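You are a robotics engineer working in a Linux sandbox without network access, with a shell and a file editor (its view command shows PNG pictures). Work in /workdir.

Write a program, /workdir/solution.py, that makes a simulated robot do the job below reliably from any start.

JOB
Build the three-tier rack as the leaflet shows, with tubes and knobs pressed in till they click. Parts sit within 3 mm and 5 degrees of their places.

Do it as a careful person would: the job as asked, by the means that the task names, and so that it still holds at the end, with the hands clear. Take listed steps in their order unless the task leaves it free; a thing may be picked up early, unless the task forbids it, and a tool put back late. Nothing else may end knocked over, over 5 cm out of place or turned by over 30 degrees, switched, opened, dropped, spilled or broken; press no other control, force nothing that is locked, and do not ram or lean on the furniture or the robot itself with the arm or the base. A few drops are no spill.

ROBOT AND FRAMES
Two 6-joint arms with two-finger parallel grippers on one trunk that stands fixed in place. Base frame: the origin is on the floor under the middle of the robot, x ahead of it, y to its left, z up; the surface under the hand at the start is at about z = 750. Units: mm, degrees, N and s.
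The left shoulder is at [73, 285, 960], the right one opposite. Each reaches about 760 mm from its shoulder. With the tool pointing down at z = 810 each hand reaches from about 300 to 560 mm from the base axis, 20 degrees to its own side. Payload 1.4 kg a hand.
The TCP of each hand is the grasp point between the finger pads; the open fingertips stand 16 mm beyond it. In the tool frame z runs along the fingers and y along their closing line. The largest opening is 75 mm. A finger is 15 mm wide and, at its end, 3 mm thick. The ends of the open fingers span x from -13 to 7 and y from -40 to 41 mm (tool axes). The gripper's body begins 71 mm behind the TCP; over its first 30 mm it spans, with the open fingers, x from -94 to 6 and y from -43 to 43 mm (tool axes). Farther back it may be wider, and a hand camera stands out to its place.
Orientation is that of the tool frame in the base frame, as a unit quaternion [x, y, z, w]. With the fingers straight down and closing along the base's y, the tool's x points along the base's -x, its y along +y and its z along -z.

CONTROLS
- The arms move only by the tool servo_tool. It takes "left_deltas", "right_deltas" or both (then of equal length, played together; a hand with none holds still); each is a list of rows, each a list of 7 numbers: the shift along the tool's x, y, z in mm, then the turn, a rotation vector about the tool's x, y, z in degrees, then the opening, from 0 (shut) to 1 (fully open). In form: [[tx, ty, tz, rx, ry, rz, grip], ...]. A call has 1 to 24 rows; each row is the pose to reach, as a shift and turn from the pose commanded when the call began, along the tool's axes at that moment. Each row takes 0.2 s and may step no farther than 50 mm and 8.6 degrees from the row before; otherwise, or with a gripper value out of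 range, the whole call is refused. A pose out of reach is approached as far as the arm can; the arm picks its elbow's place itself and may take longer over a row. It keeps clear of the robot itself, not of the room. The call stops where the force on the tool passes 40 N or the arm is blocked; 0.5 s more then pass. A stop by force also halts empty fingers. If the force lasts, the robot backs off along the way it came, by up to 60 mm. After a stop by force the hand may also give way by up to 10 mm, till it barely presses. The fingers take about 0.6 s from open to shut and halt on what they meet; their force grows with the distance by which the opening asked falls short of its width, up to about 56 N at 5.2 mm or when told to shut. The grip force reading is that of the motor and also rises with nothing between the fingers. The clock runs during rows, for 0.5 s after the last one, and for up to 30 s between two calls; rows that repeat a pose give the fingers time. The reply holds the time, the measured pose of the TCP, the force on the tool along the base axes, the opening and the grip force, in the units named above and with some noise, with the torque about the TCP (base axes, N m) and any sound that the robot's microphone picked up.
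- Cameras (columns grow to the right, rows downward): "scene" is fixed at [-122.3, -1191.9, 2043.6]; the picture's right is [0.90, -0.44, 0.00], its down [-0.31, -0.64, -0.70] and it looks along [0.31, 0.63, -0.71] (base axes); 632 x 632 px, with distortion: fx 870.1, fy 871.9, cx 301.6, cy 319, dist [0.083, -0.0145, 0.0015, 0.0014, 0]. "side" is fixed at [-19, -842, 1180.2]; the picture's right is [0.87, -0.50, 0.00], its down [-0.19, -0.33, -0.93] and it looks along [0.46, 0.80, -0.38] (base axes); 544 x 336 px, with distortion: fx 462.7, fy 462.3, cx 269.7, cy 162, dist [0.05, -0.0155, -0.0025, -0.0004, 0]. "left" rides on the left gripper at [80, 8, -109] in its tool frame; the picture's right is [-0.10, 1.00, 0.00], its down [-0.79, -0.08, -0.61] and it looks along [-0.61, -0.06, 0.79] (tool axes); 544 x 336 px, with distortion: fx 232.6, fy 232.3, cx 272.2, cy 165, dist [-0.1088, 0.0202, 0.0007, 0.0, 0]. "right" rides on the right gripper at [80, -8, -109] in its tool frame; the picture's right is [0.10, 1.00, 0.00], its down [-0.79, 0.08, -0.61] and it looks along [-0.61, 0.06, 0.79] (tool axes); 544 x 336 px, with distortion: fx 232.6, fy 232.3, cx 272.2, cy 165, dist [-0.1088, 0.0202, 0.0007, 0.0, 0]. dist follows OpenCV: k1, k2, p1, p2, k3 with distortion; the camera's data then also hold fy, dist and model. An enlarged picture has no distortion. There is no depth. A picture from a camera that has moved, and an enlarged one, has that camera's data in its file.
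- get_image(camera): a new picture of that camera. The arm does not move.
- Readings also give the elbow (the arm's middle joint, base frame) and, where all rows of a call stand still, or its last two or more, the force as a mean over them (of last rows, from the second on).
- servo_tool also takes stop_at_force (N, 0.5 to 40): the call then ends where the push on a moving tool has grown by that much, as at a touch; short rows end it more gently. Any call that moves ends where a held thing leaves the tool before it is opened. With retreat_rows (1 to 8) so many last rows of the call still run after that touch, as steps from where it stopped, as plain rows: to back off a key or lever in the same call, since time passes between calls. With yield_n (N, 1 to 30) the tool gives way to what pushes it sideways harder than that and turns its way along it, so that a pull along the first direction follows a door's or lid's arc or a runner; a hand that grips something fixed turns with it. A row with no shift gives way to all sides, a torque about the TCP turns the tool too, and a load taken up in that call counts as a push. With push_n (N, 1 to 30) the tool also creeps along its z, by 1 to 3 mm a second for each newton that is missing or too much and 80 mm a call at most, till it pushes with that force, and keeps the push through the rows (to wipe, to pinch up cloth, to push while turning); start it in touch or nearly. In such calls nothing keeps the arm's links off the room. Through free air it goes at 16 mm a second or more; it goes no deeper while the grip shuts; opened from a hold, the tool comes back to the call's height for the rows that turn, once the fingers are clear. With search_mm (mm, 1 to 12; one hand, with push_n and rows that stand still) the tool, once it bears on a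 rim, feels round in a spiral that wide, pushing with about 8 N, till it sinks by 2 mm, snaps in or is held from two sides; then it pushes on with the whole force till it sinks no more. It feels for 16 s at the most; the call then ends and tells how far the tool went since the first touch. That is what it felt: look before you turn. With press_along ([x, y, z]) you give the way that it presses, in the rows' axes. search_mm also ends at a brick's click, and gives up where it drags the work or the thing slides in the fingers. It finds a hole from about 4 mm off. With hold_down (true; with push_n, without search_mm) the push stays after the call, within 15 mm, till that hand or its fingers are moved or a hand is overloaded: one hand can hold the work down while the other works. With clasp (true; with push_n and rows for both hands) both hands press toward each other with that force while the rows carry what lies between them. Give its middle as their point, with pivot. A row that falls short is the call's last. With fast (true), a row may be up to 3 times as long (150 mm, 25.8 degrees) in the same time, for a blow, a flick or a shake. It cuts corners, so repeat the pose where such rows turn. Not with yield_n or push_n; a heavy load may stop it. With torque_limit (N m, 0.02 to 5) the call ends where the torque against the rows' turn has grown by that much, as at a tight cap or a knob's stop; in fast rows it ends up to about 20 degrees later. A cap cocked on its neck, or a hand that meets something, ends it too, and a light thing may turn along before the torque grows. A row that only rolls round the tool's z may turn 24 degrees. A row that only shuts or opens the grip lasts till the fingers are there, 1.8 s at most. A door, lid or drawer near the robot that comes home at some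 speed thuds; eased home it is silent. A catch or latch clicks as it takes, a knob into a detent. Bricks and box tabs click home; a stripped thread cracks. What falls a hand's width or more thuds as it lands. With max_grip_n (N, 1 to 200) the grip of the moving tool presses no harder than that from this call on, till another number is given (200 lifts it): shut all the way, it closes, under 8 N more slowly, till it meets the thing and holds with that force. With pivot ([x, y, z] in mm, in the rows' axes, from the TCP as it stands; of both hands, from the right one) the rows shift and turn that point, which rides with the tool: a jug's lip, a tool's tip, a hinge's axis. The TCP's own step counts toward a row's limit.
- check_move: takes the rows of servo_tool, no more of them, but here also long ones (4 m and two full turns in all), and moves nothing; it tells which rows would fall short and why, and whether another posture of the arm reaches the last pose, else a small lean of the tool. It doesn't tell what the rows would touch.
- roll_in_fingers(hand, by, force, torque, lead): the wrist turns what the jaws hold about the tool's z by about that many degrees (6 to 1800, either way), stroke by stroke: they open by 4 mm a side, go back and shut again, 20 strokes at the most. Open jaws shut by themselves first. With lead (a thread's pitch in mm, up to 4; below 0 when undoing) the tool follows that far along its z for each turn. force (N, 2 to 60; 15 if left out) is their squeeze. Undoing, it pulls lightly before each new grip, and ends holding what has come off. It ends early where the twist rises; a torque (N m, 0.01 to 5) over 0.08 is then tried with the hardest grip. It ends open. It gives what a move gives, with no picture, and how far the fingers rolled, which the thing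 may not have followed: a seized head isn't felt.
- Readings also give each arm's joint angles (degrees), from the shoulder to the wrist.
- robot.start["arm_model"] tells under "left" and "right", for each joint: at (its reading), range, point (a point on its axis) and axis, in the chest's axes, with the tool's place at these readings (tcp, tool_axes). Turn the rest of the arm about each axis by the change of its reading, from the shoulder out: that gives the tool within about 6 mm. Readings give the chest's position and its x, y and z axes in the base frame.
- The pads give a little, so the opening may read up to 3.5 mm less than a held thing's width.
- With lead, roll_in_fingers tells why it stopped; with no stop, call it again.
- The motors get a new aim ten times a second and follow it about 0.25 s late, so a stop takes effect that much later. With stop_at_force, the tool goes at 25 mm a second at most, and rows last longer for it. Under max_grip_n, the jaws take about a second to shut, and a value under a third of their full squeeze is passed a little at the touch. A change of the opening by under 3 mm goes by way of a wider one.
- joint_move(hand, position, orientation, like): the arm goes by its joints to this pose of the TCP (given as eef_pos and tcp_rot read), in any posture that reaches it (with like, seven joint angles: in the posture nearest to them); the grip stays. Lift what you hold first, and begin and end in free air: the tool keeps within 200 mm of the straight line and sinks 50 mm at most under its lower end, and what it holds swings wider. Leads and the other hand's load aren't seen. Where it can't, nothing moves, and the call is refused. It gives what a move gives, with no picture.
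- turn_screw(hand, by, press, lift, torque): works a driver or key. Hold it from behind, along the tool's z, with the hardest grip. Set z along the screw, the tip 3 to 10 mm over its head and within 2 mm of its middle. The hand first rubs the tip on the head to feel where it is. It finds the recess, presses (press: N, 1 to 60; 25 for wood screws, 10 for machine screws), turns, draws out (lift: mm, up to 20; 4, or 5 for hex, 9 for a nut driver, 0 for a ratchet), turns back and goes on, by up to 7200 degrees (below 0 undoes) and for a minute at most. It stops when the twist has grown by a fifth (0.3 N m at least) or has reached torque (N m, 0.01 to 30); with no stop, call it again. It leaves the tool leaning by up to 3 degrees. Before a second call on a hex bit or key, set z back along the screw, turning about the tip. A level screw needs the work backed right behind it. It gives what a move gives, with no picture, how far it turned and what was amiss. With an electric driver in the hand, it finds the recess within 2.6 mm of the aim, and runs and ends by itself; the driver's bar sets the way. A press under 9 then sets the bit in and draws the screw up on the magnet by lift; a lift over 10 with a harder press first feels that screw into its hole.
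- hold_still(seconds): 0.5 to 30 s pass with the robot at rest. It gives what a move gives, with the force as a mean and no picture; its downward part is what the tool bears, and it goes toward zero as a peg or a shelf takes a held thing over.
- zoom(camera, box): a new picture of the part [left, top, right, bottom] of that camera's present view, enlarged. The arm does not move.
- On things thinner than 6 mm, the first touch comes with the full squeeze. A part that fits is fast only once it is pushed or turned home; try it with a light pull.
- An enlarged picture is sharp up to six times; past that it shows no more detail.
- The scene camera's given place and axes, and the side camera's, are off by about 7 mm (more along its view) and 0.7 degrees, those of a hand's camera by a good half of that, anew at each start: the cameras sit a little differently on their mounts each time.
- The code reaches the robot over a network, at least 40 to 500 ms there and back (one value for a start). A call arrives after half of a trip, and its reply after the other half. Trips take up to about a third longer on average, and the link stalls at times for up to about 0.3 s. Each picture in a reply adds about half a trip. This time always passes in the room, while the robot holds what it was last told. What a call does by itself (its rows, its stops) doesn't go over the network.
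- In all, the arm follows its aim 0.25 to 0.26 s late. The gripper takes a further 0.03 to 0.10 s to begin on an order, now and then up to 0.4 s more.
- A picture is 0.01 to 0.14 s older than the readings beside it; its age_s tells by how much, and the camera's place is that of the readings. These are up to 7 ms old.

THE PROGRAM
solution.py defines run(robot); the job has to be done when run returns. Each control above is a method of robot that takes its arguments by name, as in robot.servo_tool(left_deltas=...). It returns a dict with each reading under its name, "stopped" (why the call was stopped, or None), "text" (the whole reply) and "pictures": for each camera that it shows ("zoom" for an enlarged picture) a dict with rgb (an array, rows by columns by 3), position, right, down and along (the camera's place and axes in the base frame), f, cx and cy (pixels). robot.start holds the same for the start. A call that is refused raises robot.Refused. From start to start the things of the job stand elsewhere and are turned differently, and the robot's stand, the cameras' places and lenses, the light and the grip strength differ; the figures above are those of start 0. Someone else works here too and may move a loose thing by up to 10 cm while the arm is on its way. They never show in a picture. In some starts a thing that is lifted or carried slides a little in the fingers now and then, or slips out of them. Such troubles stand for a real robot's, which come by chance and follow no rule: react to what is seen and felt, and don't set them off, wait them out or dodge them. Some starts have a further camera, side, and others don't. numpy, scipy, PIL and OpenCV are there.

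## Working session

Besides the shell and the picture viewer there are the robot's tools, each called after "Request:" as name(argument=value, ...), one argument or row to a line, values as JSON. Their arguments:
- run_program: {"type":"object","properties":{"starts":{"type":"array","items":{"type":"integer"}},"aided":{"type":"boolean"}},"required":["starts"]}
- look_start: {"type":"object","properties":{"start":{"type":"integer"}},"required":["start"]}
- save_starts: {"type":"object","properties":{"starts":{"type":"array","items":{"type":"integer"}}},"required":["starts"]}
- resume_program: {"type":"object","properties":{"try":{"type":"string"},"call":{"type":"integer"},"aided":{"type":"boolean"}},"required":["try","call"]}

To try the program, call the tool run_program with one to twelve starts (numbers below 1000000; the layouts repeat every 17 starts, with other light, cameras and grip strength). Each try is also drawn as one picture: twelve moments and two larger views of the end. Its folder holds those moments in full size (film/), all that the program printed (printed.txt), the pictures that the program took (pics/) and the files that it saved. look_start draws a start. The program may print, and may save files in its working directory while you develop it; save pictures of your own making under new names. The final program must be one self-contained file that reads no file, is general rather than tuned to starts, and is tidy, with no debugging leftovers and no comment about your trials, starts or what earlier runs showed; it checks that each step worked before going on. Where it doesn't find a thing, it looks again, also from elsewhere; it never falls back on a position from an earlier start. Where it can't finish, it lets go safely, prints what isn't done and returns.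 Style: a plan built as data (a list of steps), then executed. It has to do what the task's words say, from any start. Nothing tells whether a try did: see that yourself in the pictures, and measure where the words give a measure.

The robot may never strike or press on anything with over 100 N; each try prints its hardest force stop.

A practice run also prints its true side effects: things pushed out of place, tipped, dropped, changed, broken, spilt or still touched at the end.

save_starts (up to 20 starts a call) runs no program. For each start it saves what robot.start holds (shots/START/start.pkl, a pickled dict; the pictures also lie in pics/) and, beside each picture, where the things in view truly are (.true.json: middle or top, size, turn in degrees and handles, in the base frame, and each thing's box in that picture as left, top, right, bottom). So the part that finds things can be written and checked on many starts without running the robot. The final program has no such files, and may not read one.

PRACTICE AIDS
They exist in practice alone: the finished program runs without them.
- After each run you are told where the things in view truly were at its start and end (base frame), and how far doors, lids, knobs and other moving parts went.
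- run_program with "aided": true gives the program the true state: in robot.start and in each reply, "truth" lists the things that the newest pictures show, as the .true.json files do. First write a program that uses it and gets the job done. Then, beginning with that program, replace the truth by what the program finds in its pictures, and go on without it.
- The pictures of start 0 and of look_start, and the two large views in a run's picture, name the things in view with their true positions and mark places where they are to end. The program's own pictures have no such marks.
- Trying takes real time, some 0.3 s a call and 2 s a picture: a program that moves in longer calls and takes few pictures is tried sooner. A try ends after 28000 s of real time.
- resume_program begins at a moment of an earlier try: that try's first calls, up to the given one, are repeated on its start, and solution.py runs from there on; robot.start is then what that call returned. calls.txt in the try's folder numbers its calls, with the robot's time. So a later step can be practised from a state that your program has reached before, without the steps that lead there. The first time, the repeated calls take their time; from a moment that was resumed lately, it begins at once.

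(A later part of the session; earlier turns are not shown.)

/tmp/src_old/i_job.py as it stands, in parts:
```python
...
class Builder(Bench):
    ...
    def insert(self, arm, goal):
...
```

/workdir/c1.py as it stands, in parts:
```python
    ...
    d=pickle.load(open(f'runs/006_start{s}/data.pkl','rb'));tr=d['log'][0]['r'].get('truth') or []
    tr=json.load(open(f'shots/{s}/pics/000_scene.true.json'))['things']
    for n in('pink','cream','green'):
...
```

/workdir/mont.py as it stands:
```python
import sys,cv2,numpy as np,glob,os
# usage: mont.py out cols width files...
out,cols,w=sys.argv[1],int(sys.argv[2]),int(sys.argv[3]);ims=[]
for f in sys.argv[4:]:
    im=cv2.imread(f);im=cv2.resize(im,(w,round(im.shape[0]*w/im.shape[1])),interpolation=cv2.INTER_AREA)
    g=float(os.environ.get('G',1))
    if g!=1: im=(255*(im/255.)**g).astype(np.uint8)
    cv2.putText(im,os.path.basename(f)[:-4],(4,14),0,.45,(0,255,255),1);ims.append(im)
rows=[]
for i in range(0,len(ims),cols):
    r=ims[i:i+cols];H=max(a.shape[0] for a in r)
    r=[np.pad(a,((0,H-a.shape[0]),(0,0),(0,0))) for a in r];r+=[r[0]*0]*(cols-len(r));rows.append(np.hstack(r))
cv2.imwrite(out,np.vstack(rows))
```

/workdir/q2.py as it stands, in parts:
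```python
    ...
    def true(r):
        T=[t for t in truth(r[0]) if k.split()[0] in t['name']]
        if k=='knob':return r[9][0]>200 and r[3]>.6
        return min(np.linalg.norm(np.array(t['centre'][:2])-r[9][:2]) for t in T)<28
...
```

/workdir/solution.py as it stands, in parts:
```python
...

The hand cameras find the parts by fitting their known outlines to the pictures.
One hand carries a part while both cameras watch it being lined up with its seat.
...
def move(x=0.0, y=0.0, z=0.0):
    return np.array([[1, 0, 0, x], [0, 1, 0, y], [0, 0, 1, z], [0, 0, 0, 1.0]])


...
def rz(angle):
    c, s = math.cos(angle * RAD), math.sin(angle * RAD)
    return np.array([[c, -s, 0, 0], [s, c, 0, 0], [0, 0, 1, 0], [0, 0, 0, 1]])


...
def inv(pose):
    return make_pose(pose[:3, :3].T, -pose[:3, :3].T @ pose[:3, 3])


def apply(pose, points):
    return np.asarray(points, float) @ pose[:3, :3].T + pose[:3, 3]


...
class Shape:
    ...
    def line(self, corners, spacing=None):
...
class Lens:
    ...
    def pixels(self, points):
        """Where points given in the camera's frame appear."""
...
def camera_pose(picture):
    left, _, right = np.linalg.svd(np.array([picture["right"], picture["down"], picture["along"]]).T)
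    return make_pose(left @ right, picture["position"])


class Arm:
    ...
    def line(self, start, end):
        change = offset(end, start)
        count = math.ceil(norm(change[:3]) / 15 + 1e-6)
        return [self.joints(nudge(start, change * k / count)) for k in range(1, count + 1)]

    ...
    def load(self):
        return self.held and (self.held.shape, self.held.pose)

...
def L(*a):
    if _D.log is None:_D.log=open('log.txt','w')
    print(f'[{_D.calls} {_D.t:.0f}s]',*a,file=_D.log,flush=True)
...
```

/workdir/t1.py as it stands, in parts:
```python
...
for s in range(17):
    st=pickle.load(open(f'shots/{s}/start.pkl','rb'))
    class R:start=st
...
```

Request:
run_program(
  starts=[2,3,4,6,7,8],
)

```text
start 2: the program ran to its end; ended at 209 s after 154 calls; force stops 0; side effects: none; picture: runs/016_start2/film.png
truly, at the start (base frame, mm): green bottom tray middle [492.0, 184.0, 773.0], turned -14.0 degrees; pink middle tray middle [625.0, 447.0, 775.0], turned -176.0 degrees; cream top tray middle [400.0, 415.0, 777.0], turned -90.0 degrees; hanging cup middle [296.0, 278.0, 779.0], turned 107.0 degrees; hanging cup middle [281.0, 546.0, 779.0], turned 2.0 degrees; tray divider middle [334.0, -86.0, 781.0], turned -88.0 degrees; tray divider middle [336.0, -156.0, 781.0], turned -88.0 degrees; tray divider middle [339.0, -226.0, 781.0], turned -88.0 degrees; rack tube middle [548.0, -64.0, 808.0], turned 92.0 degrees; rack tube middle [550.0, -120.0, 808.0], turned 92.0 degrees; rack tube middle [552.0, -176.0, 808.0], turned 92.0 degrees; rack tube middle [554.0, -232.0, 808.0], turned 92.0 degrees; rack tube middle [493.0, -66.0, 808.0], turned 92.0 degrees; rack tube middle [495.0, -122.0, 808.0], turned 92.0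 degrees; rack tube middle [497.0, -178.0, 808.0], turned 92.0 degrees; rack tube middle [499.0, -234.0, 808.0], turned 92.0 degrees
truly, at the end (base frame, mm): green bottom tray middle [327.0, 43.0, 773.0], turned 1.0 degrees; pink middle tray middle [625.0, 447.0, 775.0], turned -176.0 degrees; cream top tray middle [400.0, 415.0, 777.0], turned -90.0 degrees; hanging cup middle [296.0, 278.0, 779.0], turned 107.0 degrees; hanging cup middle [281.0, 546.0, 779.0], turned 2.0 degrees; tray divider middle [334.0, -86.0, 781.0], turned -88.0 degrees; tray divider middle [336.0, -156.0, 781.0], turned -88.0 degrees; tray divider middle [339.0, -226.0, 781.0], turned -88.0 degrees; rack tube middle [548.0, -64.0, 808.0], turned 92.0 degrees; rack tube middle [550.0, -120.0, 808.0], turned 92.0 degrees; rack tube middle [552.0, -176.0, 808.0], turned 92.0 degrees; rack tube middle [554.0, -232.0, 808.0], turned 92.0 degrees; rack tube middle [493.0, -66.0, 808.0], turned 92.0 degrees; rack tube middle [495.0, -122.0, 808.0], turned 92.0 degrees; rack tube middle [497.0, -178.0, 808.0], turned 92.0 degrees; rack tube middle [499.0, -234.0, 808.0], turned 92.0 degrees
step 1 calls 154 sim 208s cpu 52s mem 286

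start 3: the program ran to its end; ended at 206 s after 146 calls; force stops 0; side effects: none; picture: runs/016_start3/film.png
truly, at the start (base frame, mm): green bottom tray middle [400.0, -97.0, 773.0], turned -80.0 degrees; pink middle tray middle [546.0, 224.0, 777.0], turned -94.0 degrees; cream top tray middle [406.0, 235.0, 777.0], turned -94.0 degrees; hanging cup middle [306.0, 216.0, 782.0], turned -6.0 degrees; hanging cup middle [464.0, 61.0, 774.0], turned 147.0 degrees; tray divider middle [345.0, -280.0, 781.0], turned -90.0 degrees; tray divider middle [345.0, -350.0, 781.0], turned -90.0 degrees; tray divider middle [345.0, -420.0, 781.0], turned -90.0 degrees; rack tube middle [560.0, -266.0, 808.0], turned 90.0 degrees; rack tube middle [560.0, -322.0, 808.0], turned 90.0 degrees; rack tube middle [560.0, -378.0, 808.0], turned 90.0 degrees; rack tube middle [560.0, -434.0, 808.0], turned 90.0 degrees; rack tube middle [505.0, -266.0, 808.0], turned 90.0 degrees; rack tube middle [505.0, -322.0, 808.0], turned 90.0 degrees; rack tube middle [505.0, -378.0, 808.0], turned 90.0 degrees; rack tube middle [505.0, -434.0, 808.0], turned 90.0 degrees
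truly, at the end (base frame, mm): green bottom tray middle [297.0, -26.0, 773.0], turned -90.0 degrees; pink middle tray middle [546.0, 224.0, 777.0], turned -94.0 degrees; cream top tray middle [406.0, 235.0, 777.0], turned -94.0 degrees; hanging cup middle [306.0, 216.0, 782.0], turned -6.0 degrees; hanging cup middle [464.0, 61.0, 774.0], turned 147.0 degrees; tray divider middle [345.0, -280.0, 781.0], turned -90.0 degrees; tray divider middle [345.0, -350.0, 781.0], turned -90.0 degrees; tray divider middle [345.0, -420.0, 781.0], turned -90.0 degrees; rack tube middle [560.0, -266.0, 808.0], turned 90.0 degrees; rack tube middle [560.0, -322.0, 808.0], turned 90.0 degrees; rack tube middle [560.0, -378.0, 808.0], turned 90.0 degrees; rack tube middle [560.0, -434.0, 808.0], turned 90.0 degrees; rack tube middle [505.0, -266.0, 808.0], turned 90.0 degrees; rack tube middle [505.0, -322.0, 808.0], turned 90.0 degrees; rack tube middle [505.0, -378.0, 808.0], turned 90.0 degrees; rack tube middle [505.0, -434.0, 808.0], turned 90.0 degrees
step 1 calls 146 sim 206s cpu 51s mem 216

start 4: the program ran to its end; ended at 259 s after 185 calls; force stops 0; side effects: trolley was pushed out of place; lint roller was pushed out of place; picture: runs/016_start4/film.png
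truly, at the start (base frame, mm): green bottom tray middle [504.0, -7.0, 773.0], turned -71.0 degrees; pink middle tray middle [590.0, 317.0, 777.0], turned -6.0 degrees; cream top tray middle [400.0, 265.0, 777.0], turned -90.0 degrees; hanging cup middle [356.0, 41.0, 774.0], turned 42.0 degrees; hanging cup middle [248.0, 165.0, 780.0], turned 61.0 degrees; tray divider middle [345.0, -230.0, 781.0], turned -90.0 degrees; tray divider middle [345.0, -300.0, 781.0], turned -90.0 degrees; tray divider middle [345.0, -370.0, 781.0], turned -90.0 degrees; rack tube middle [560.0, -216.0, 808.0], turned 90.0 degrees; rack tube middle [560.0, -272.0, 808.0], turned 90.0 degrees; rack tube middle [560.0, -328.0, 808.0], turned 90.0 degrees; rack tube middle [560.0, -384.0, 808.0], turned 90.0 degrees; rack tube middle [505.0, -216.0, 808.0], turned 90.0 degrees; rack tube middle [505.0, -272.0, 808.0], turned 90.0 degrees; rack tube middle [505.0, -328.0, 808.0], turned 90.0 degrees; rack tube middle [505.0, -384.0, 808.0], turned 90.0 degrees
truly, at the end (base frame, mm): green bottom tray middle [293.0, -9.0, 773.0], turned -90.0 degrees; pink middle tray middle [590.0, 317.0, 777.0], turned -6.0 degrees; cream top tray middle [400.0, 265.0, 777.0], turned -90.0 degrees; hanging cup middle [402.0, 474.0, 774.0], turned -30.0 degrees; hanging cup middle [248.0, 165.0, 780.0], turned 61.0 degrees; tray divider middle [345.0, -230.0, 781.0], turned -90.0 degrees; tray divider middle [345.0, -300.0, 781.0], turned -90.0 degrees; tray divider middle [345.0, -370.0, 781.0], turned -90.0 degrees; rack tube middle [560.0, -216.0, 808.0], turned 90.0 degrees; rack tube middle [560.0, -272.0, 808.0], turned 90.0 degrees; rack tube middle [560.0, -328.0, 808.0], turned 90.0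 degrees; rack tube middle [560.0, -384.0, 808.0], turned 90.0 degrees; rack tube middle [505.0, -216.0, 808.0], turned 90.0 degrees; rack tube middle [505.0, -272.0, 808.0], turned 90.0 degrees; rack tube middle [505.0, -328.0, 808.0], turned 90.0 degrees; rack tube middle [505.0, -384.0, 808.0], turned 90.0 degrees
step 1 calls 185 sim 259s cpu 49s mem 249

start 6: the program ran to its end; ended at 396 s after 221 calls; force stops 0; side effects: none; picture: runs/016_start6/film.png
truly, at the start (base frame, mm): green bottom tray middle [483.0, 63.0, 773.0], turned 139.0 degrees; pink middle tray middle [547.0, 381.0, 777.0], turned -93.0 degrees; cream top tray middle [337.0, 318.0, 777.0], turned -19.0 degrees; hanging cup middle [392.0, 479.0, 782.0], turned -1.0 degrees; hanging cup middle [516.0, 218.0, 774.0], turned 131.0 degrees; tray divider middle [345.0, -130.0, 781.0], turned -90.0 degrees; tray divider middle [345.0, -200.0, 781.0], turned -90.0 degrees; tray divider middle [345.0, -270.0, 781.0], turned -90.0 degrees; rack tube middle [560.0, -116.0, 808.0], turned 90.0 degrees; rack tube middle [560.0, -172.0, 808.0], turned 90.0 degrees; rack tube middle [560.0, -228.0, 808.0], turned 90.0 degrees; rack tube middle [560.0, -284.0, 808.0], turned 90.0 degrees; rack tube middle [505.0, -116.0, 808.0], turned 90.0 degrees; rack tube middle [505.0, -172.0, 808.0], turned 90.0 degrees; rack tube middle [505.0, -228.0, 808.0], turned 90.0 degrees; rack tube middle [505.0, -284.0, 808.0], turned 90.0 degrees
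truly, at the end (base frame, mm): green bottom tray middle [321.0, 45.0, 773.0], turned 135.0 degrees; pink middle tray middle [547.0, 381.0, 777.0], turned -93.0 degrees; cream top tray middle [337.0, 318.0, 777.0], turned -19.0 degrees; hanging cup middle [392.0, 479.0, 782.0], turned -1.0 degrees; hanging cup middle [516.0, 218.0, 774.0], turned 131.0 degrees; tray divider middle [345.0, -130.0, 781.0], turned -90.0 degrees; tray divider middle [345.0, -200.0, 781.0], turned -90.0 degrees; tray divider middle [345.0, -270.0, 781.0], turned -90.0 degrees; rack tube middle [560.0, -116.0, 808.0], turned 90.0 degrees; rack tube middle [560.0, -172.0, 808.0], turned 90.0 degrees; rack tube middle [560.0, -228.0, 808.0], turned 90.0 degrees; rack tube middle [560.0, -284.0, 808.0], turned 90.0 degrees; rack tube middle [505.0, -116.0, 808.0], turned 90.0 degrees; rack tube middle [505.0, -172.0, 808.0], turned 90.0 degrees; rack tube middle [505.0, -228.0, 808.0], turned 90.0 degrees; rack tube middle [505.0, -284.0, 808.0], turned 90.0 degrees
Starting over: the knob is not where it was
step 1 calls 221 sim 395s cpu 106s mem 264

start 7: the program ran to its end; ended at 236 s after 163 calls; force stops 0; side effects: none; picture: runs/016_start7/film.png
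truly, at the start (base frame, mm): green bottom tray middle [523.0, -22.0, 773.0], turned -114.0 degrees; pink middle tray middle [534.0, 240.0, 777.0], turned -91.0 degrees; cream top tray middle [332.0, 232.0, 777.0], turned 137.0 degrees; hanging cup middle [276.0, 7.0, 774.0], turned 129.0 degrees; hanging cup middle [328.0, -127.0, 774.0], turned -57.0 degrees; tray divider middle [345.0, -280.0, 781.0], turned -90.0 degrees; tray divider middle [345.0, -350.0, 781.0], turned -90.0 degrees; tray divider middle [345.0, -420.0, 781.0], turned -90.0 degrees; rack tube middle [560.0, -266.0, 808.0], turned 90.0 degrees; rack tube middle [560.0, -322.0, 808.0], turned 90.0 degrees; rack tube middle [560.0, -378.0, 808.0], turned 90.0 degrees; rack tube middle [560.0, -434.0, 808.0], turned 90.0 degrees; rack tube middle [505.0, -266.0, 808.0], turned 90.0 degrees; rack tube middle [505.0, -322.0, 808.0], turned 90.0 degrees; rack tube middle [505.0, -378.0, 808.0], turned 90.0 degrees; rack tube middle [505.0, -434.0, 808.0], turned 90.0 degrees
truly, at the end (base frame, mm): green bottom tray middle [342.0, 9.0, 773.0], turned -30.0 degrees; pink middle tray middle [534.0, 240.0, 777.0], turned -91.0 degrees; cream top tray middle [332.0, 232.0, 777.0], turned 137.0 degrees; hanging cup middle [398.0, -179.0, 774.0], turned -30.0 degrees; hanging cup middle [328.0, -127.0, 774.0], turned -57.0 degrees; tray divider middle [345.0, -280.0, 781.0], turned -90.0 degrees; tray divider middle [345.0, -350.0, 781.0], turned -90.0 degrees; tray divider middle [345.0, -420.0, 781.0], turned -90.0 degrees; rack tube middle [560.0, -266.0, 808.0], turned 90.0 degrees; rack tube middle [560.0, -322.0, 808.0], turned 90.0 degrees; rack tube middle [560.0, -378.0, 808.0], turned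 90.0 degrees; rack tube middle [560.0, -434.0, 808.0], turned 90.0 degrees; rack tube middle [505.0, -266.0, 808.0], turned 90.0 degrees; rack tube middle [505.0, -322.0, 808.0], turned 90.0 degrees; rack tube middle [505.0, -378.0, 808.0], turned 90.0 degrees; rack tube middle [505.0, -434.0, 808.0], turned 90.0 degrees
step 1 calls 163 sim 236s cpu 49s mem 268

start 8: the program ran to its end; ended at 421 s after 232 calls; force stops 0; side effects: lint roller was pushed out of place; picture: runs/016_start8/film.png
truly, at the start (base frame, mm): green bottom tray middle [445.0, 33.0, 773.0], turned 0.0 degrees; pink middle tray middle [508.0, 288.0, 777.0], turned -93.0 degrees; cream top tray middle [368.0, 296.0, 777.0], turned -93.0 degrees; hanging cup middle [235.0, 164.0, 778.0], turned -78.0 degrees; hanging cup middle [292.0, 93.0, 774.0], turned 82.0 degrees; tray divider middle [288.0, -182.0, 781.0], turned -90.0 degrees; tray divider middle [288.0, -252.0, 781.0], turned -90.0 degrees; tray divider middle [288.0, -322.0, 781.0], turned -90.0 degrees; rack tube middle [503.0, -168.0, 808.0], turned 90.0 degrees; rack tube middle [503.0, -224.0, 808.0], turned 90.0 degrees; rack tube middle [503.0, -280.0, 808.0], turned 90.0 degrees; rack tube middle [503.0, -336.0, 808.0], turned 90.0 degrees; rack tube middle [448.0, -168.0, 808.0], turned 90.0 degrees; rack tube middle [448.0, -224.0, 808.0], turned 90.0 degrees; rack tube middle [448.0, -280.0, 808.0], turned 90.0 degrees; rack tube middle [448.0, -336.0, 808.0], turned 90.0 degrees
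truly, at the end (base frame, mm): green bottom tray middle [300.0, -31.0, 773.0], turned 14.0 degrees; pink middle tray middle [508.0, 288.0, 777.0], turned -93.0 degrees; cream top tray middle [368.0, 296.0, 777.0], turned -93.0 degrees; hanging cup middle [235.0, 164.0, 778.0], turned -78.0 degrees; hanging cup middle [292.0, 93.0, 774.0], turned 82.0 degrees; tray divider middle [288.0, -182.0, 781.0], turned -90.0 degrees; tray divider middle [288.0, -252.0, 781.0], turned -90.0 degrees; tray divider middle [288.0, -322.0, 781.0], turned -90.0 degrees; rack tube middle [503.0, -168.0, 808.0], turned 90.0 degrees; rack tube middle [503.0, -224.0, 808.0], turned 90.0 degrees; rack tube middle [503.0, -280.0, 808.0], turned 90.0 degrees; rack tube middle [503.0, -336.0, 808.0], turned 90.0 degrees; rack tube middle [448.0, -168.0, 808.0], turned 90.0 degrees; rack tube middle [448.0, -224.0, 808.0], turned 90.0 degrees; rack tube middle [448.0, -280.0, 808.0], turned 90.0 degrees; rack tube middle [448.0, -336.0, 808.0], turned 90.0 degrees
step 1 calls 232 sim 420s cpu 84s mem 237
```

```bash
cd /workdir && for s in 4 8; do echo == $s; grep -vE "  fit|\] bias|\] part" runs/016_start$s/log.txt | cut -c1-170 | tail -42; done; ls runs/016_start4 | grep -v "^f[0-9]" | head -30; ls runs/016_start4/film
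```

```text
== 4
[78 85s] travel right [ 207.8 -404.8  986. ] hd -35 lean 8 miss [ 0.3 -1.1 -0.9]
[80 88s] travel right [ 293.1 -364.4 1001.5] hd -14 lean 25 miss [-0.6 -0.2 -2.2]
[81 90s] travel left [ 315.4  266.   984. ] hd -8 lean 5 miss [ 1.6  0.6  0.8]
[84 94s] travel left [ 206.7  112.6  984.3] hd -53 lean 3 miss [ 0.6  1.   0.2]
[86 99s] travel left [ 397.8   56.7  984. ] hd -36 lean 8 miss [ 1.5 -0.8  0.4]
[88 104s] travel left [ 479.   332.   984.8] hd 4 lean 12 miss [-0.6  0.   0.2]
[91 108s] travel left [ 334.1  501.3  985.3] hd 36 lean 2 miss [ 0.4  1.3 -0.1]
[93 110s] travel left [ 207.1  405.   986.3] hd 35 lean 8 miss [-0.1  1.  -1.4]
[95 112s] travel left [  291.5   363.9  1001.4] hd 14 lean 26 miss [-0.1  0.9 -1.5]
[95 112s] missing {}
[95 112s] site [290. -10. 796.] 90.0
[95 112s] PICK cup at [ 353.4   43.6  765.8] left cost 5.0 pick [ 359.5   19.9  781. ] hd 42 lean 11 place [ 377.5  465.   788.8] hd -30 lean 12 TABLE
[96 117s] travel left [ 359.3   20.4  845.6] hd 42 lean 11 miss [ 0.2 -0.5  0.4]
[97 119s] grip left 20 19.8 miss [-1.7  1.3  0.6  0.2  0.6  0. ]
[101 123s] grip left 0 2.1 miss [ 0.7  0.6  0.4 -0.1  0.3  0.1]
[104 126s] picked True open 2.1 inhand [-0.4  0.1 -1.2 -0.   0.1 -0. ]
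[105 131s] travel left [ 377.6  466.8  852.5] hd -30 lean 12 miss [-0.4 -1.4  0.2]
[111 139s] grip left 20 20.1 miss [ 0.2 -0.6 -0.5 -0.2 -0.  -0. ]
[113 141s] PICK knob at [326.6 -51.  764.4] left cost 6.9 pick [325.9 -49.7 779.7] hd -60 lean 11 place [ 453.7  583.9  781.8] hd 40 lean 12 TABLE
[114 148s] travel left [324.2 -48.1 843.1] hd -60 lean 11 miss [ 1.6 -1.6  1.6]
[115 150s] grip left 36 36.1 miss [ 1.2 -1.6  1.2 -0.3 -0.1  0.1]
[122 156s] grip left 0 16.6 miss [-1.3 -1.   1.5 -0.2  0.4 -0.1]
[125 160s] picked True open 16.6 inhand [ 1.1 -1.5 -3.1  1.6  1.1  0. ]
[127 167s] travel left [ 454.7  586.1  843.5] hd 40 lean 10 miss [ 0.2 -0.9  0.3]
[135 177s] grip left 36 35.6 miss [-0.4  0.3 -0.8 -0.1  0.   0.1]
[137 179s] PICK knob at [ 514.4 -417.4  772.3] right cost 16.8 pick [ 511.9 -421.5  786.2] hd 60 lean 37 place [ 229.2  295.3  780.4] hd 80 lean 37 TABLE
[138 187s] travel right [ 513.3 -422.4  851.2] hd 61 lean 37 miss [-1.4  1.  -0. ]
[139 189s] grip right 28 28.8 miss [-1.9  1.5  0.3  0.3  0.4 -0. ]
[146 195s] grip right 0 16.7 miss [-2.4  2.3  0.7  0.5  0.5 -0. ]
[149 199s] picked True open 16.6 inhand [ 0.1 -0.5 -0.3  1.3  0.2 -0.1]
[150 202s] travel left [  292.9   363.5  1002.3] hd 15 lean 26 miss [-1.6  1.3 -2.4]
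[152 211s] travel right [ 227.7  295.3  847.4] hd 79 lean 38 miss [ 1.6 -0.5 -2.3]
[160 220s] grip right 28 27.6 miss [-0.9 -0.5 -1.  -0.1 -0.1  0.1]
[162 223s] ======== STEP 0 green tray 0
[162 223s] PICK green tray at [504.2  -5.3 773. ] left cost 1.2 pick [463.1 -50.1 783.4] hd -71 lean 22 place [236.5 -39.  783.4] hd -90 lean 22 TABLE
[163 230s] travel right [ 291.6 -366.1 1001.4] hd -15 lean 25 miss [ 1.   1.5 -2.1]
[164 233s] travel left [462.9 -51.4 849.1] hd -71 lean 22 miss [ 0.1  1.3 -0.8]
[165 234s] grip left 24 23.6 miss [ 0.1  1.5 -0.7  0.2  0.   0.2]
[172 242s] grip left 0 2.5 miss [-4.1  1.9 -2.9  0.7  0.8 -0.1]
[175 245s] picked True open 2.5 inhand [-5.4  0.4  2.1 -0.5  1.   0.5]
[176 248s] travel left [236.6 -44.4 850.9] hd -89 lean 23 miss [-0.5 -0.  -0.5]
[183 257s] grip left 24 23.6 miss [-0.   0.  -0.6  0.1 -0.1 -0. ]
== 8
[93 165s] travel left [ 479.5  333.6  985.1] hd 4 lean 12 miss [ 0.5 -0.7  0.1]
[99 173s] travel left [ 336.7  503.1  984.7] hd 35 lean 2 miss [-0.6  0.4  0.2]
[104 180s] travel left [ 208.8  407.4  984.3] hd 34 lean 8 miss [-0.3 -0.5  0.7]
[111 189s] travel left [  293.1   362.5  1001.4] hd 14 lean 25 miss [-0.3  3.3 -1.2]
[112 191s] travel left [ 317.7  329.2  984. ] hd 6 lean 5 miss [ 1.9  1.6  1.1]
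[114 196s] travel left [ 249.8  153.   985.1] hd -38 lean 4 miss [ 0.4  2.9  0.4]
[121 204s] travel left [ 449.9  146.2  985.1] hd -22 lean 9 miss [ 0.6  0.1  0.4]
[125 210s] travel left [ 460.8  433.2  983.9] hd 17 lean 12 miss [-0.3  0.3  1.1]
[130 217s] travel left [ 279.8  564.9  985.8] hd 50 lean 2 miss [-0.2 -0.8 -0.9]
[139 228s] travel left [ 180.3  439.5  985.9] hd 48 lean 8 miss [-1.1 -0.  -0.9]
[141 232s] travel left [  291.9   364.4  1003. ] hd 15 lean 25 miss [ 0.9  1.4 -2.9]
[142 234s] travel right [ 315.  -328.2  984.3] hd -6 lean 5 miss [ 2.6 -2.5  0.6]
[147 241s] travel right [ 248.6 -154.2  985.1] hd 38 lean 4 miss [-0.4 -1.6 -0.4]
[152 248s] travel right [ 445.  -145.9  983.1] hd 22 lean 8 miss [ 3.5 -0.3  0.8]
[156 254s] travel right [ 458.4 -430.5  982.2] hd -18 lean 12 miss [ 0.1 -2.8  2.4]
[161 260s] travel right [ 278.1 -563.1  984.7] hd -50 lean 2 miss [-0.4 -0.9  1.1]
[166 267s] travel right [ 179.2 -436.9  987.2] hd -49 lean 8 miss [-2.  -2.5 -1.4]
[169 272s] travel right [ 290.9 -364.3 1001.4] hd -14 lean 25 miss [ 0.1 -1.3 -1.3]
[169 272s] missing {'knob': 1}
[169 272s] site [300. -30. 796.] 14.999999999999998
[169 272s] PICK knob at [312.2 -16.9 761.3] left cost 9.8 pick [311.4 -15.7 776.7] hd -60 lean 11 place [ 393.7  583.9  781.8] hd 40 lean 12 TABLE
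[170 280s] travel left [308.8 -16.4 839.5] hd -60 lean 11 miss [ 2.6  0.6  2.2]
[171 281s] grip left 36 35.8 miss [ 1.5  2.8  2.2  0.2 -0.1  0.1]
[175 287s] grip left 0 16.7 miss [-1.  -0.3  1.2  0.1 -0.1  0. ]
[178 292s] picked True open 16.7 inhand [ 1.3 -1.9 -3.2  1.5  0.8  0. ]
[180 300s] travel left [ 393.2  588.   842.9] hd 40 lean 10 miss [ 2.2 -2.5  0.7]
[188 314s] grip left 36 36.6 miss [-0.4 -0.1 -0.8 -0.1  0.1  0.1]
[190 316s] PICK knob at [ 351.2 -133.9  770.8] left cost 6.6 pick [ 349.  -132.   785.7] hd -40 lean 22 place [ 317.7  508.1  781.4] hd 40 lean 22 TABLE
[191 333s] travel left [ 347.5 -133.   851.7] hd -40 lean 22 miss [ 1.5  1.1 -0.9]
[192 334s] grip left 36 36.6 miss [ 1.6  1.4 -1.1 -0.  -0.1  0.2]
[199 344s] grip left 0 16.5 miss [ 0.2  1.1  1.7  0.   0.4  0.2]
[202 348s] picked True open 16.5 inhand [ 0.8 -0.6 -3.1  0.6  0.2  0. ]
[204 357s] travel left [ 318.8  509.3  843.7] hd 40 lean 21 miss [-0.4 -0.6 -0.4]
[209 366s] grip left 36 35.4 miss [-0.2  0.  -0.5 -0.   0.  -0. ]
[211 369s] ======== STEP 0 green tray 0
[211 369s] PICK green tray at [ 445.7   38.5  773. ] right cost 1.2 pick [475.2 -14.8 783.3] hd 0 lean 22 place [341.9 -74.2 783.4] hd 15 lean 22 TABLE
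[212 385s] travel right [473.2 -13.9 848.7] hd 1 lean 22 miss [ 2.  -0.9 -0.4]
[213 387s] grip right 24 23.4 miss [ 0.2 -2.1 -0.9 -0.1  0.3 -0.1]
[218 395s] grip right 0 2.6 miss [-0.4  1.1  0.1 -0.1 -0.  -0.1]
[221 399s] picked True open 2.6 inhand [-0.4  0.1 -0.4  0.6 -0.2  0.1]
[222 403s] travel right [340.4 -73.5 847.8] hd 15 lean 22 miss [ 1.1 -0.7  0.2]
[230 417s] grip right 24 23.6 miss [ 0.3 -0.2 -0.1 -0.  -0.  -0. ]
calls.txt
film
film.png
log.txt
map.png
pics
printed.txt
rec.pkl
solution.py
state_0095.pkl
state_0113.pkl
state_0137.pkl
state_0162.pkl
state_0185.pkl
00_0s.png
01_16s.png
02_35s.png
03_54s.png
04_73s.png
05_92s.png
06_112s.png
07_134s.png
08_158s.png
09_187s.png
10_223s.png
11_259s.png
```

View /workdir/runs/016_start4/film.png

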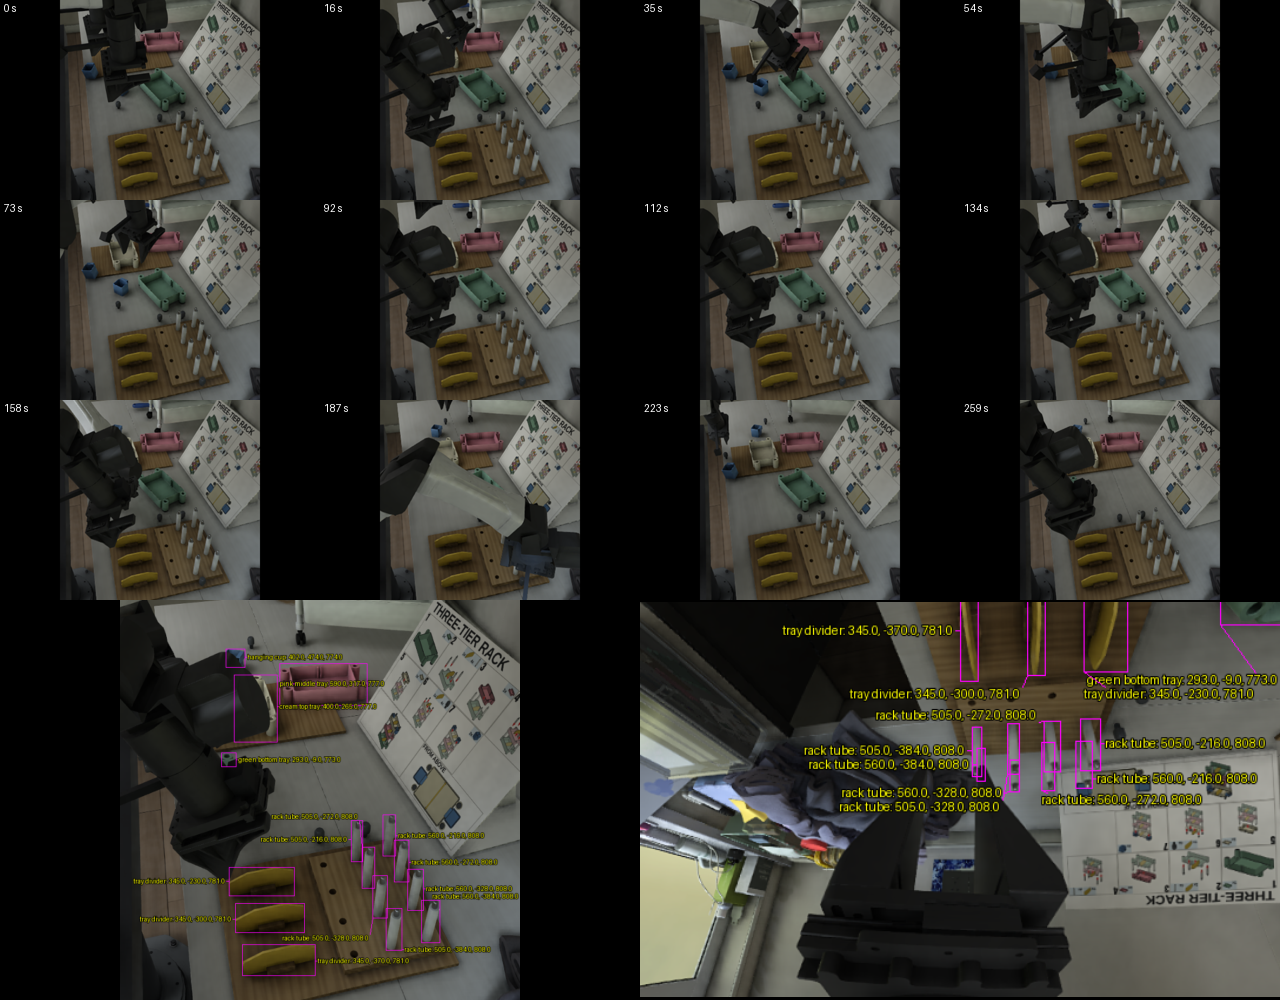

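```bash
cd /workdir && ls runs/016_start4/pics | head -5; ls runs/016_start4/pics | sed -n '150,215p' | tr '\n' ' '; ls shots/4/pics; G=0.6 python3 mont.py v/m.png 2 760 shots/4/pics/000_scene.png shots/8/pics/000_scene.png runs/016_start4/film/08_158s.png runs/016_start4/film/09_187s.png
```

```text
000_left.json
000_left.png
000_right.json
000_right.png
000_scene.json
149_zoom.png 153_zoom.json 153_zoom.png 163_zoom.json 163_zoom.png 167_zoom.json 167_zoom.png 172_zoom.json 172_zoom.png 177_zoom.json 177_zoom.png 182_zoom.json 182_zoom.png 192_zoom.json 192_zoom.png 197_zoom.json 197_zoom.png 202_zoom.json 202_zoom.png 206_zoom.json 206_zoom.png 209_zoom.json 209_zoom.png 217_zoom.json 217_zoom.png 000_left.json
000_left.png
000_left.true.json
000_right.json
000_right.png
000_right.true.json
000_scene.json
000_scene.png
000_scene.true.json
000_side.json
000_side.png
000_side.true.json
```

View /workdir/v/m.png

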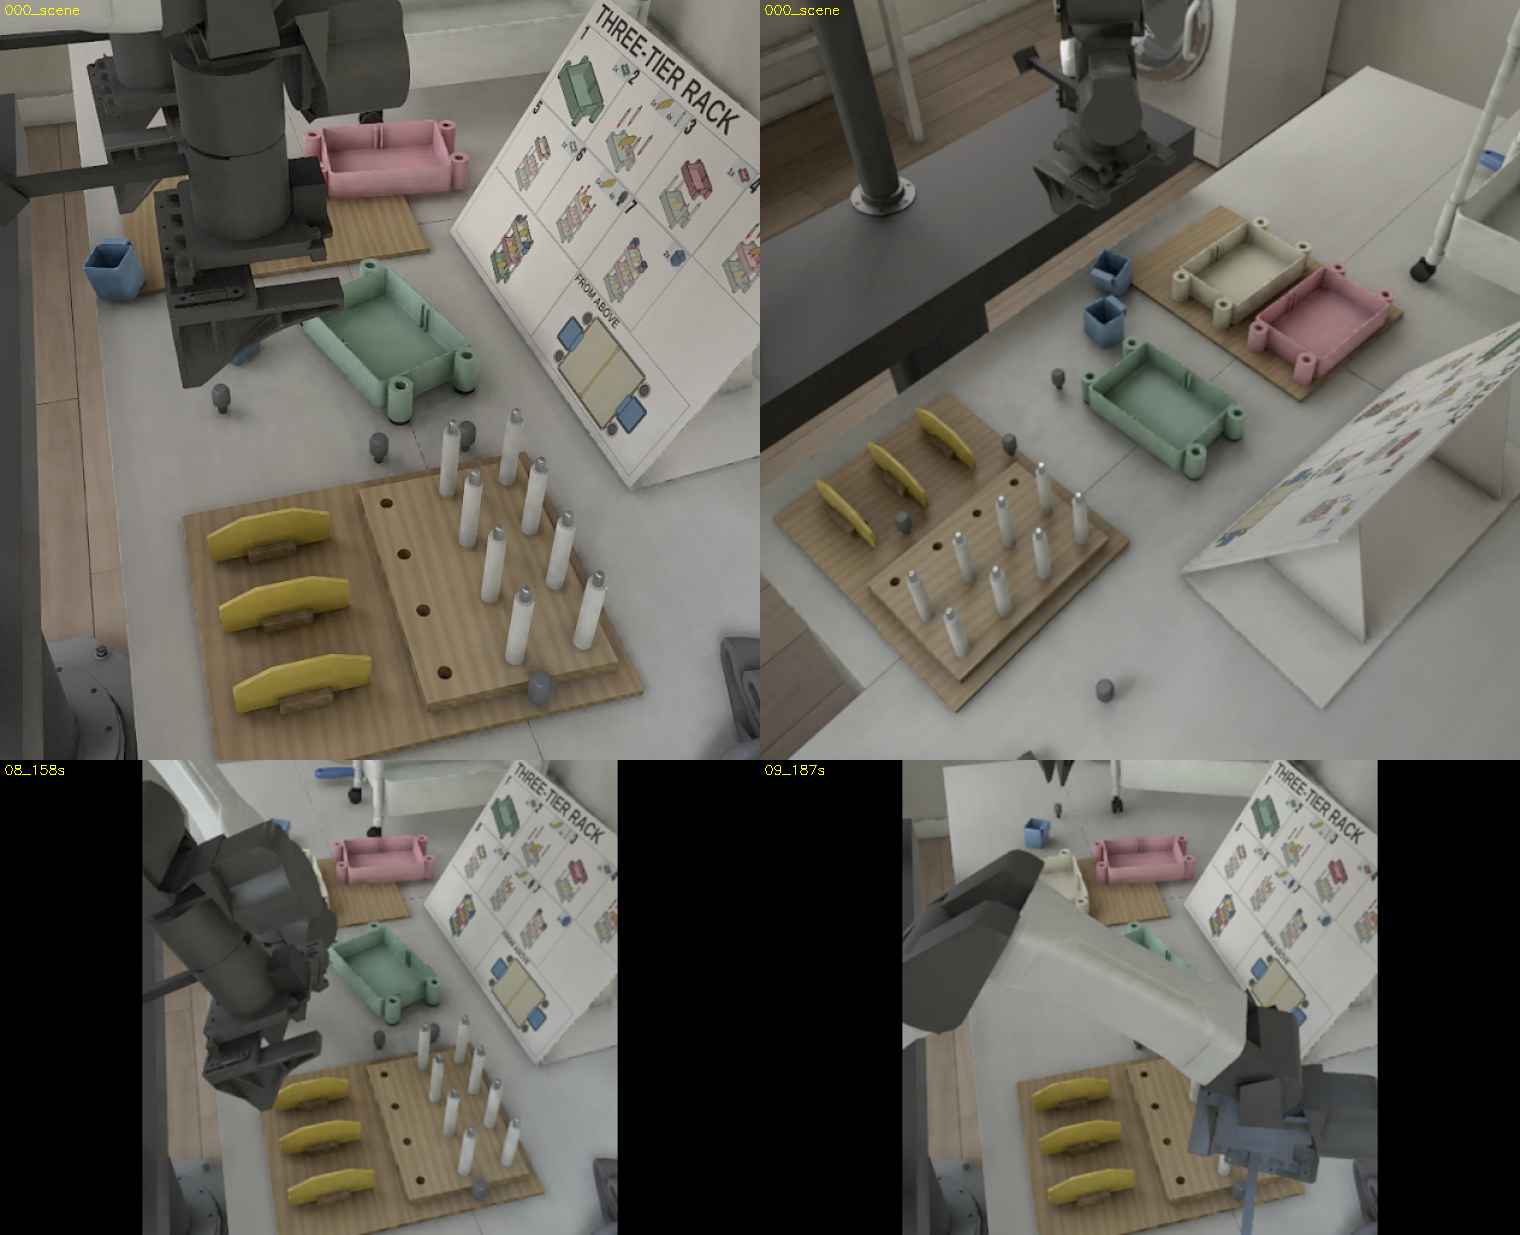

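```bash
cd /workdir && cat > top.py <<'E'
import json,pickle,cv2,numpy as np,sys
sys.path.insert(0,'/workdir')
from solution import *
ims=[]
for s in range(17):
    st=pickle.load(open(f'shots/{s}/start.pkl','rb'))
    t=json.load(open(f'shots/{s}/pics/000_scene.true.json'));t=t if isinstance(t,list) else t.get('things',t)
    tubes=np.array([x['centre'] for x in t if 'tube' in x['name']]);yaw=[x['yaw'] for x in t if 'tube' in x['name']][0]-90
    o=tubes.mean(0);F=move(o[0],o[1],0)@rz(yaw)@move(-532.5,350,0)   # start-0 frame -> this base
    print(s,len(tubes),F[:2,3].round(0),yaw,[(x['name'][:4],apply(inv(F),x['centre'])[:2].round(0).tolist()) for x in t if 'tube' not in x['name'] and 'div' not in x['name']], 'side' in st['pictures'])
    p=st['pictures']['scene'];L=Lens(p);C=camera_pose(p)
    xs,ys=np.meshgrid(np.arange(1000,100,-3.5),np.arange(900,-750,-3.5),indexing='ij')
    P=apply(inv(C)@F,np.stack([xs,ys,xs*0+750],-1));u=L.pixels(P).astype(np.float32)
    im=cv2.remap((255*(p['rgb'][:,:,::-1]/255)**.65).astype(np.uint8),u[...,0],u[...,1],cv2.INTER_LINEAR)
    for x in range(200,1000,200):cv2.line(im,(0,int((1000-x)/3.5)),(600,int((1000-x)/3.5)),(0,0,255),1)
    for y in range(-600,900,200):cv2.line(im,(int((900-y)/3.5),0),(int((900-y)/3.5),600),(0,0,255) if y else (255,0,0),1)
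    cv2.putText(im,str(s),(5,20),0,.7,(0,255,255),2);ims.append(im)
ims.append(ims[0]*0)
cv2.imwrite('v/m.png',np.vstack([np.hstack(ims[i:i+3]) for i in range(0,18,3)]))
E
python3 top.py
```

```text
0 8 [ 0.  0.] 0.0 [('gree', [500.0, -53.0]), ('pink', [564.0, 156.0]), ('crea', [400.0, 215.0]), ('hang', [353.0, 70.0]), ('hang', [313.0, -79.0])] True
1 8 [-50. 200.] 0.0 [('gree', [490.0, -100.0]), ('pink', [631.0, 256.0]), ('crea', [376.0, 157.0]), ('hang', [369.0, 401.0]), ('hang', [282.0, -146.0])] True
2 8 [-21. 182.] 2.0 [('gree', [513.0, -16.0]), ('pink', [655.0, 242.0]), ('crea', [429.0, 218.0]), ('hang', [320.0, 85.0]), ('hang', [314.0, 353.0])] True
3 8 [ 0.  0.] 0.0 [('gree', [400.0, -97.0]), ('pink', [546.0, 224.0]), ('crea', [406.0, 235.0]), ('hang', [306.0, 216.0]), ('hang', [464.0, 61.0])] True
4 8 [  0.  50.] 0.0 [('gree', [504.0, -57.0]), ('pink', [590.0, 267.0]), ('crea', [400.0, 215.0]), ('hang', [356.0, -9.0]), ('hang', [248.0, 115.0])] True
5 8 [   0.  100.] 0.0 [('gree', [371.0, -50.0]), ('pink', [541.0, 228.0]), ('crea', [404.0, 256.0]), ('hang', [288.0, 353.0]), ('hang', [253.0, 195.0])] True
6 8 [   0.  150.] 0.0 [('gree', [483.0, -87.0]), ('pink', [547.0, 231.0]), ('crea', [337.0, 168.0]), ('hang', [392.0, 329.0]), ('hang', [516.0, 68.0])] True
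7 8 [ 0.  0.] 0.0 [('gree', [523.0, -22.0]), ('pink', [534.0, 240.0]), ('crea', [332.0, 232.0]), ('hang', [276.0, 7.0]), ('hang', [328.0, -127.0])] True
8 8 [-57.  98.] 0.0 [('gree', [502.0, -65.0]), ('pink', [565.0, 190.0]), ('crea', [425.0, 198.0]), ('hang', [292.0, 66.0]), ('hang', [349.0, -5.0])] True
9 8 [  0.  50.] 0.0 [('gree', [533.0, -40.0]), ('pink', [540.0, 215.0]), ('crea', [338.0, 281.0]), ('hang', [374.0, -48.0]), ('hang', [277.0, -63.0])] True
10 8 [   0.  100.] 0.0 [('gree', [407.0, -79.0]), ('pink', [535.0, 209.0]), ('crea', [399.0, 194.0]), ('hang', [239.0, 280.0]), ('hang', [269.0, 27.0])] True
11 8 [  0.  50.] 0.0 [('gree', [419.0, -77.0]), ('pink', [530.0, 205.0]), ('crea', [390.0, 207.0]), ('hang', [397.0, 370.0]), ('hang', [260.0, 7.0])] True
12 8 [-50. 200.] 0.0 [('gree', [355.0, -77.0]), ('pink', [543.0, 209.0]), ('crea', [403.0, 215.0]), ('hang', [255.0, 253.0]), ('hang', [520.0, 24.0])] True
13 8 [   0.  100.] 0.0 [('gree', [354.0, -137.0]), ('pink', [534.0, 239.0]), ('crea', [394.0, 244.0]), ('hang', [278.0, -21.0]), ('hang', [545.0, -105.0])] True
14 8 [-50. 100.] 0.0 [('gree', [532.0, -49.0]), ('pink', [586.0, 281.0]), ('crea', [398.0, 299.0]), ('hang', [368.0, -109.0]), ('hang', [332.0, 80.0])] True
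15 8 [   0.  100.] 0.0 [('gree', [473.0, -45.0]), ('pink', [580.0, 273.0]), ('crea', [403.0, 244.0]), ('hang', [285.0, 49.0]), ('hang', [270.0, 157.0])] True
16 8 [   0.  100.] 0.0 [('gree', [392.0, -73.0]), ('pink', [616.0, 258.0]), ('crea', [402.0, 221.0]), ('hang', [269.0, 295.0]), ('hang', [273.0, 55.0])] True
```

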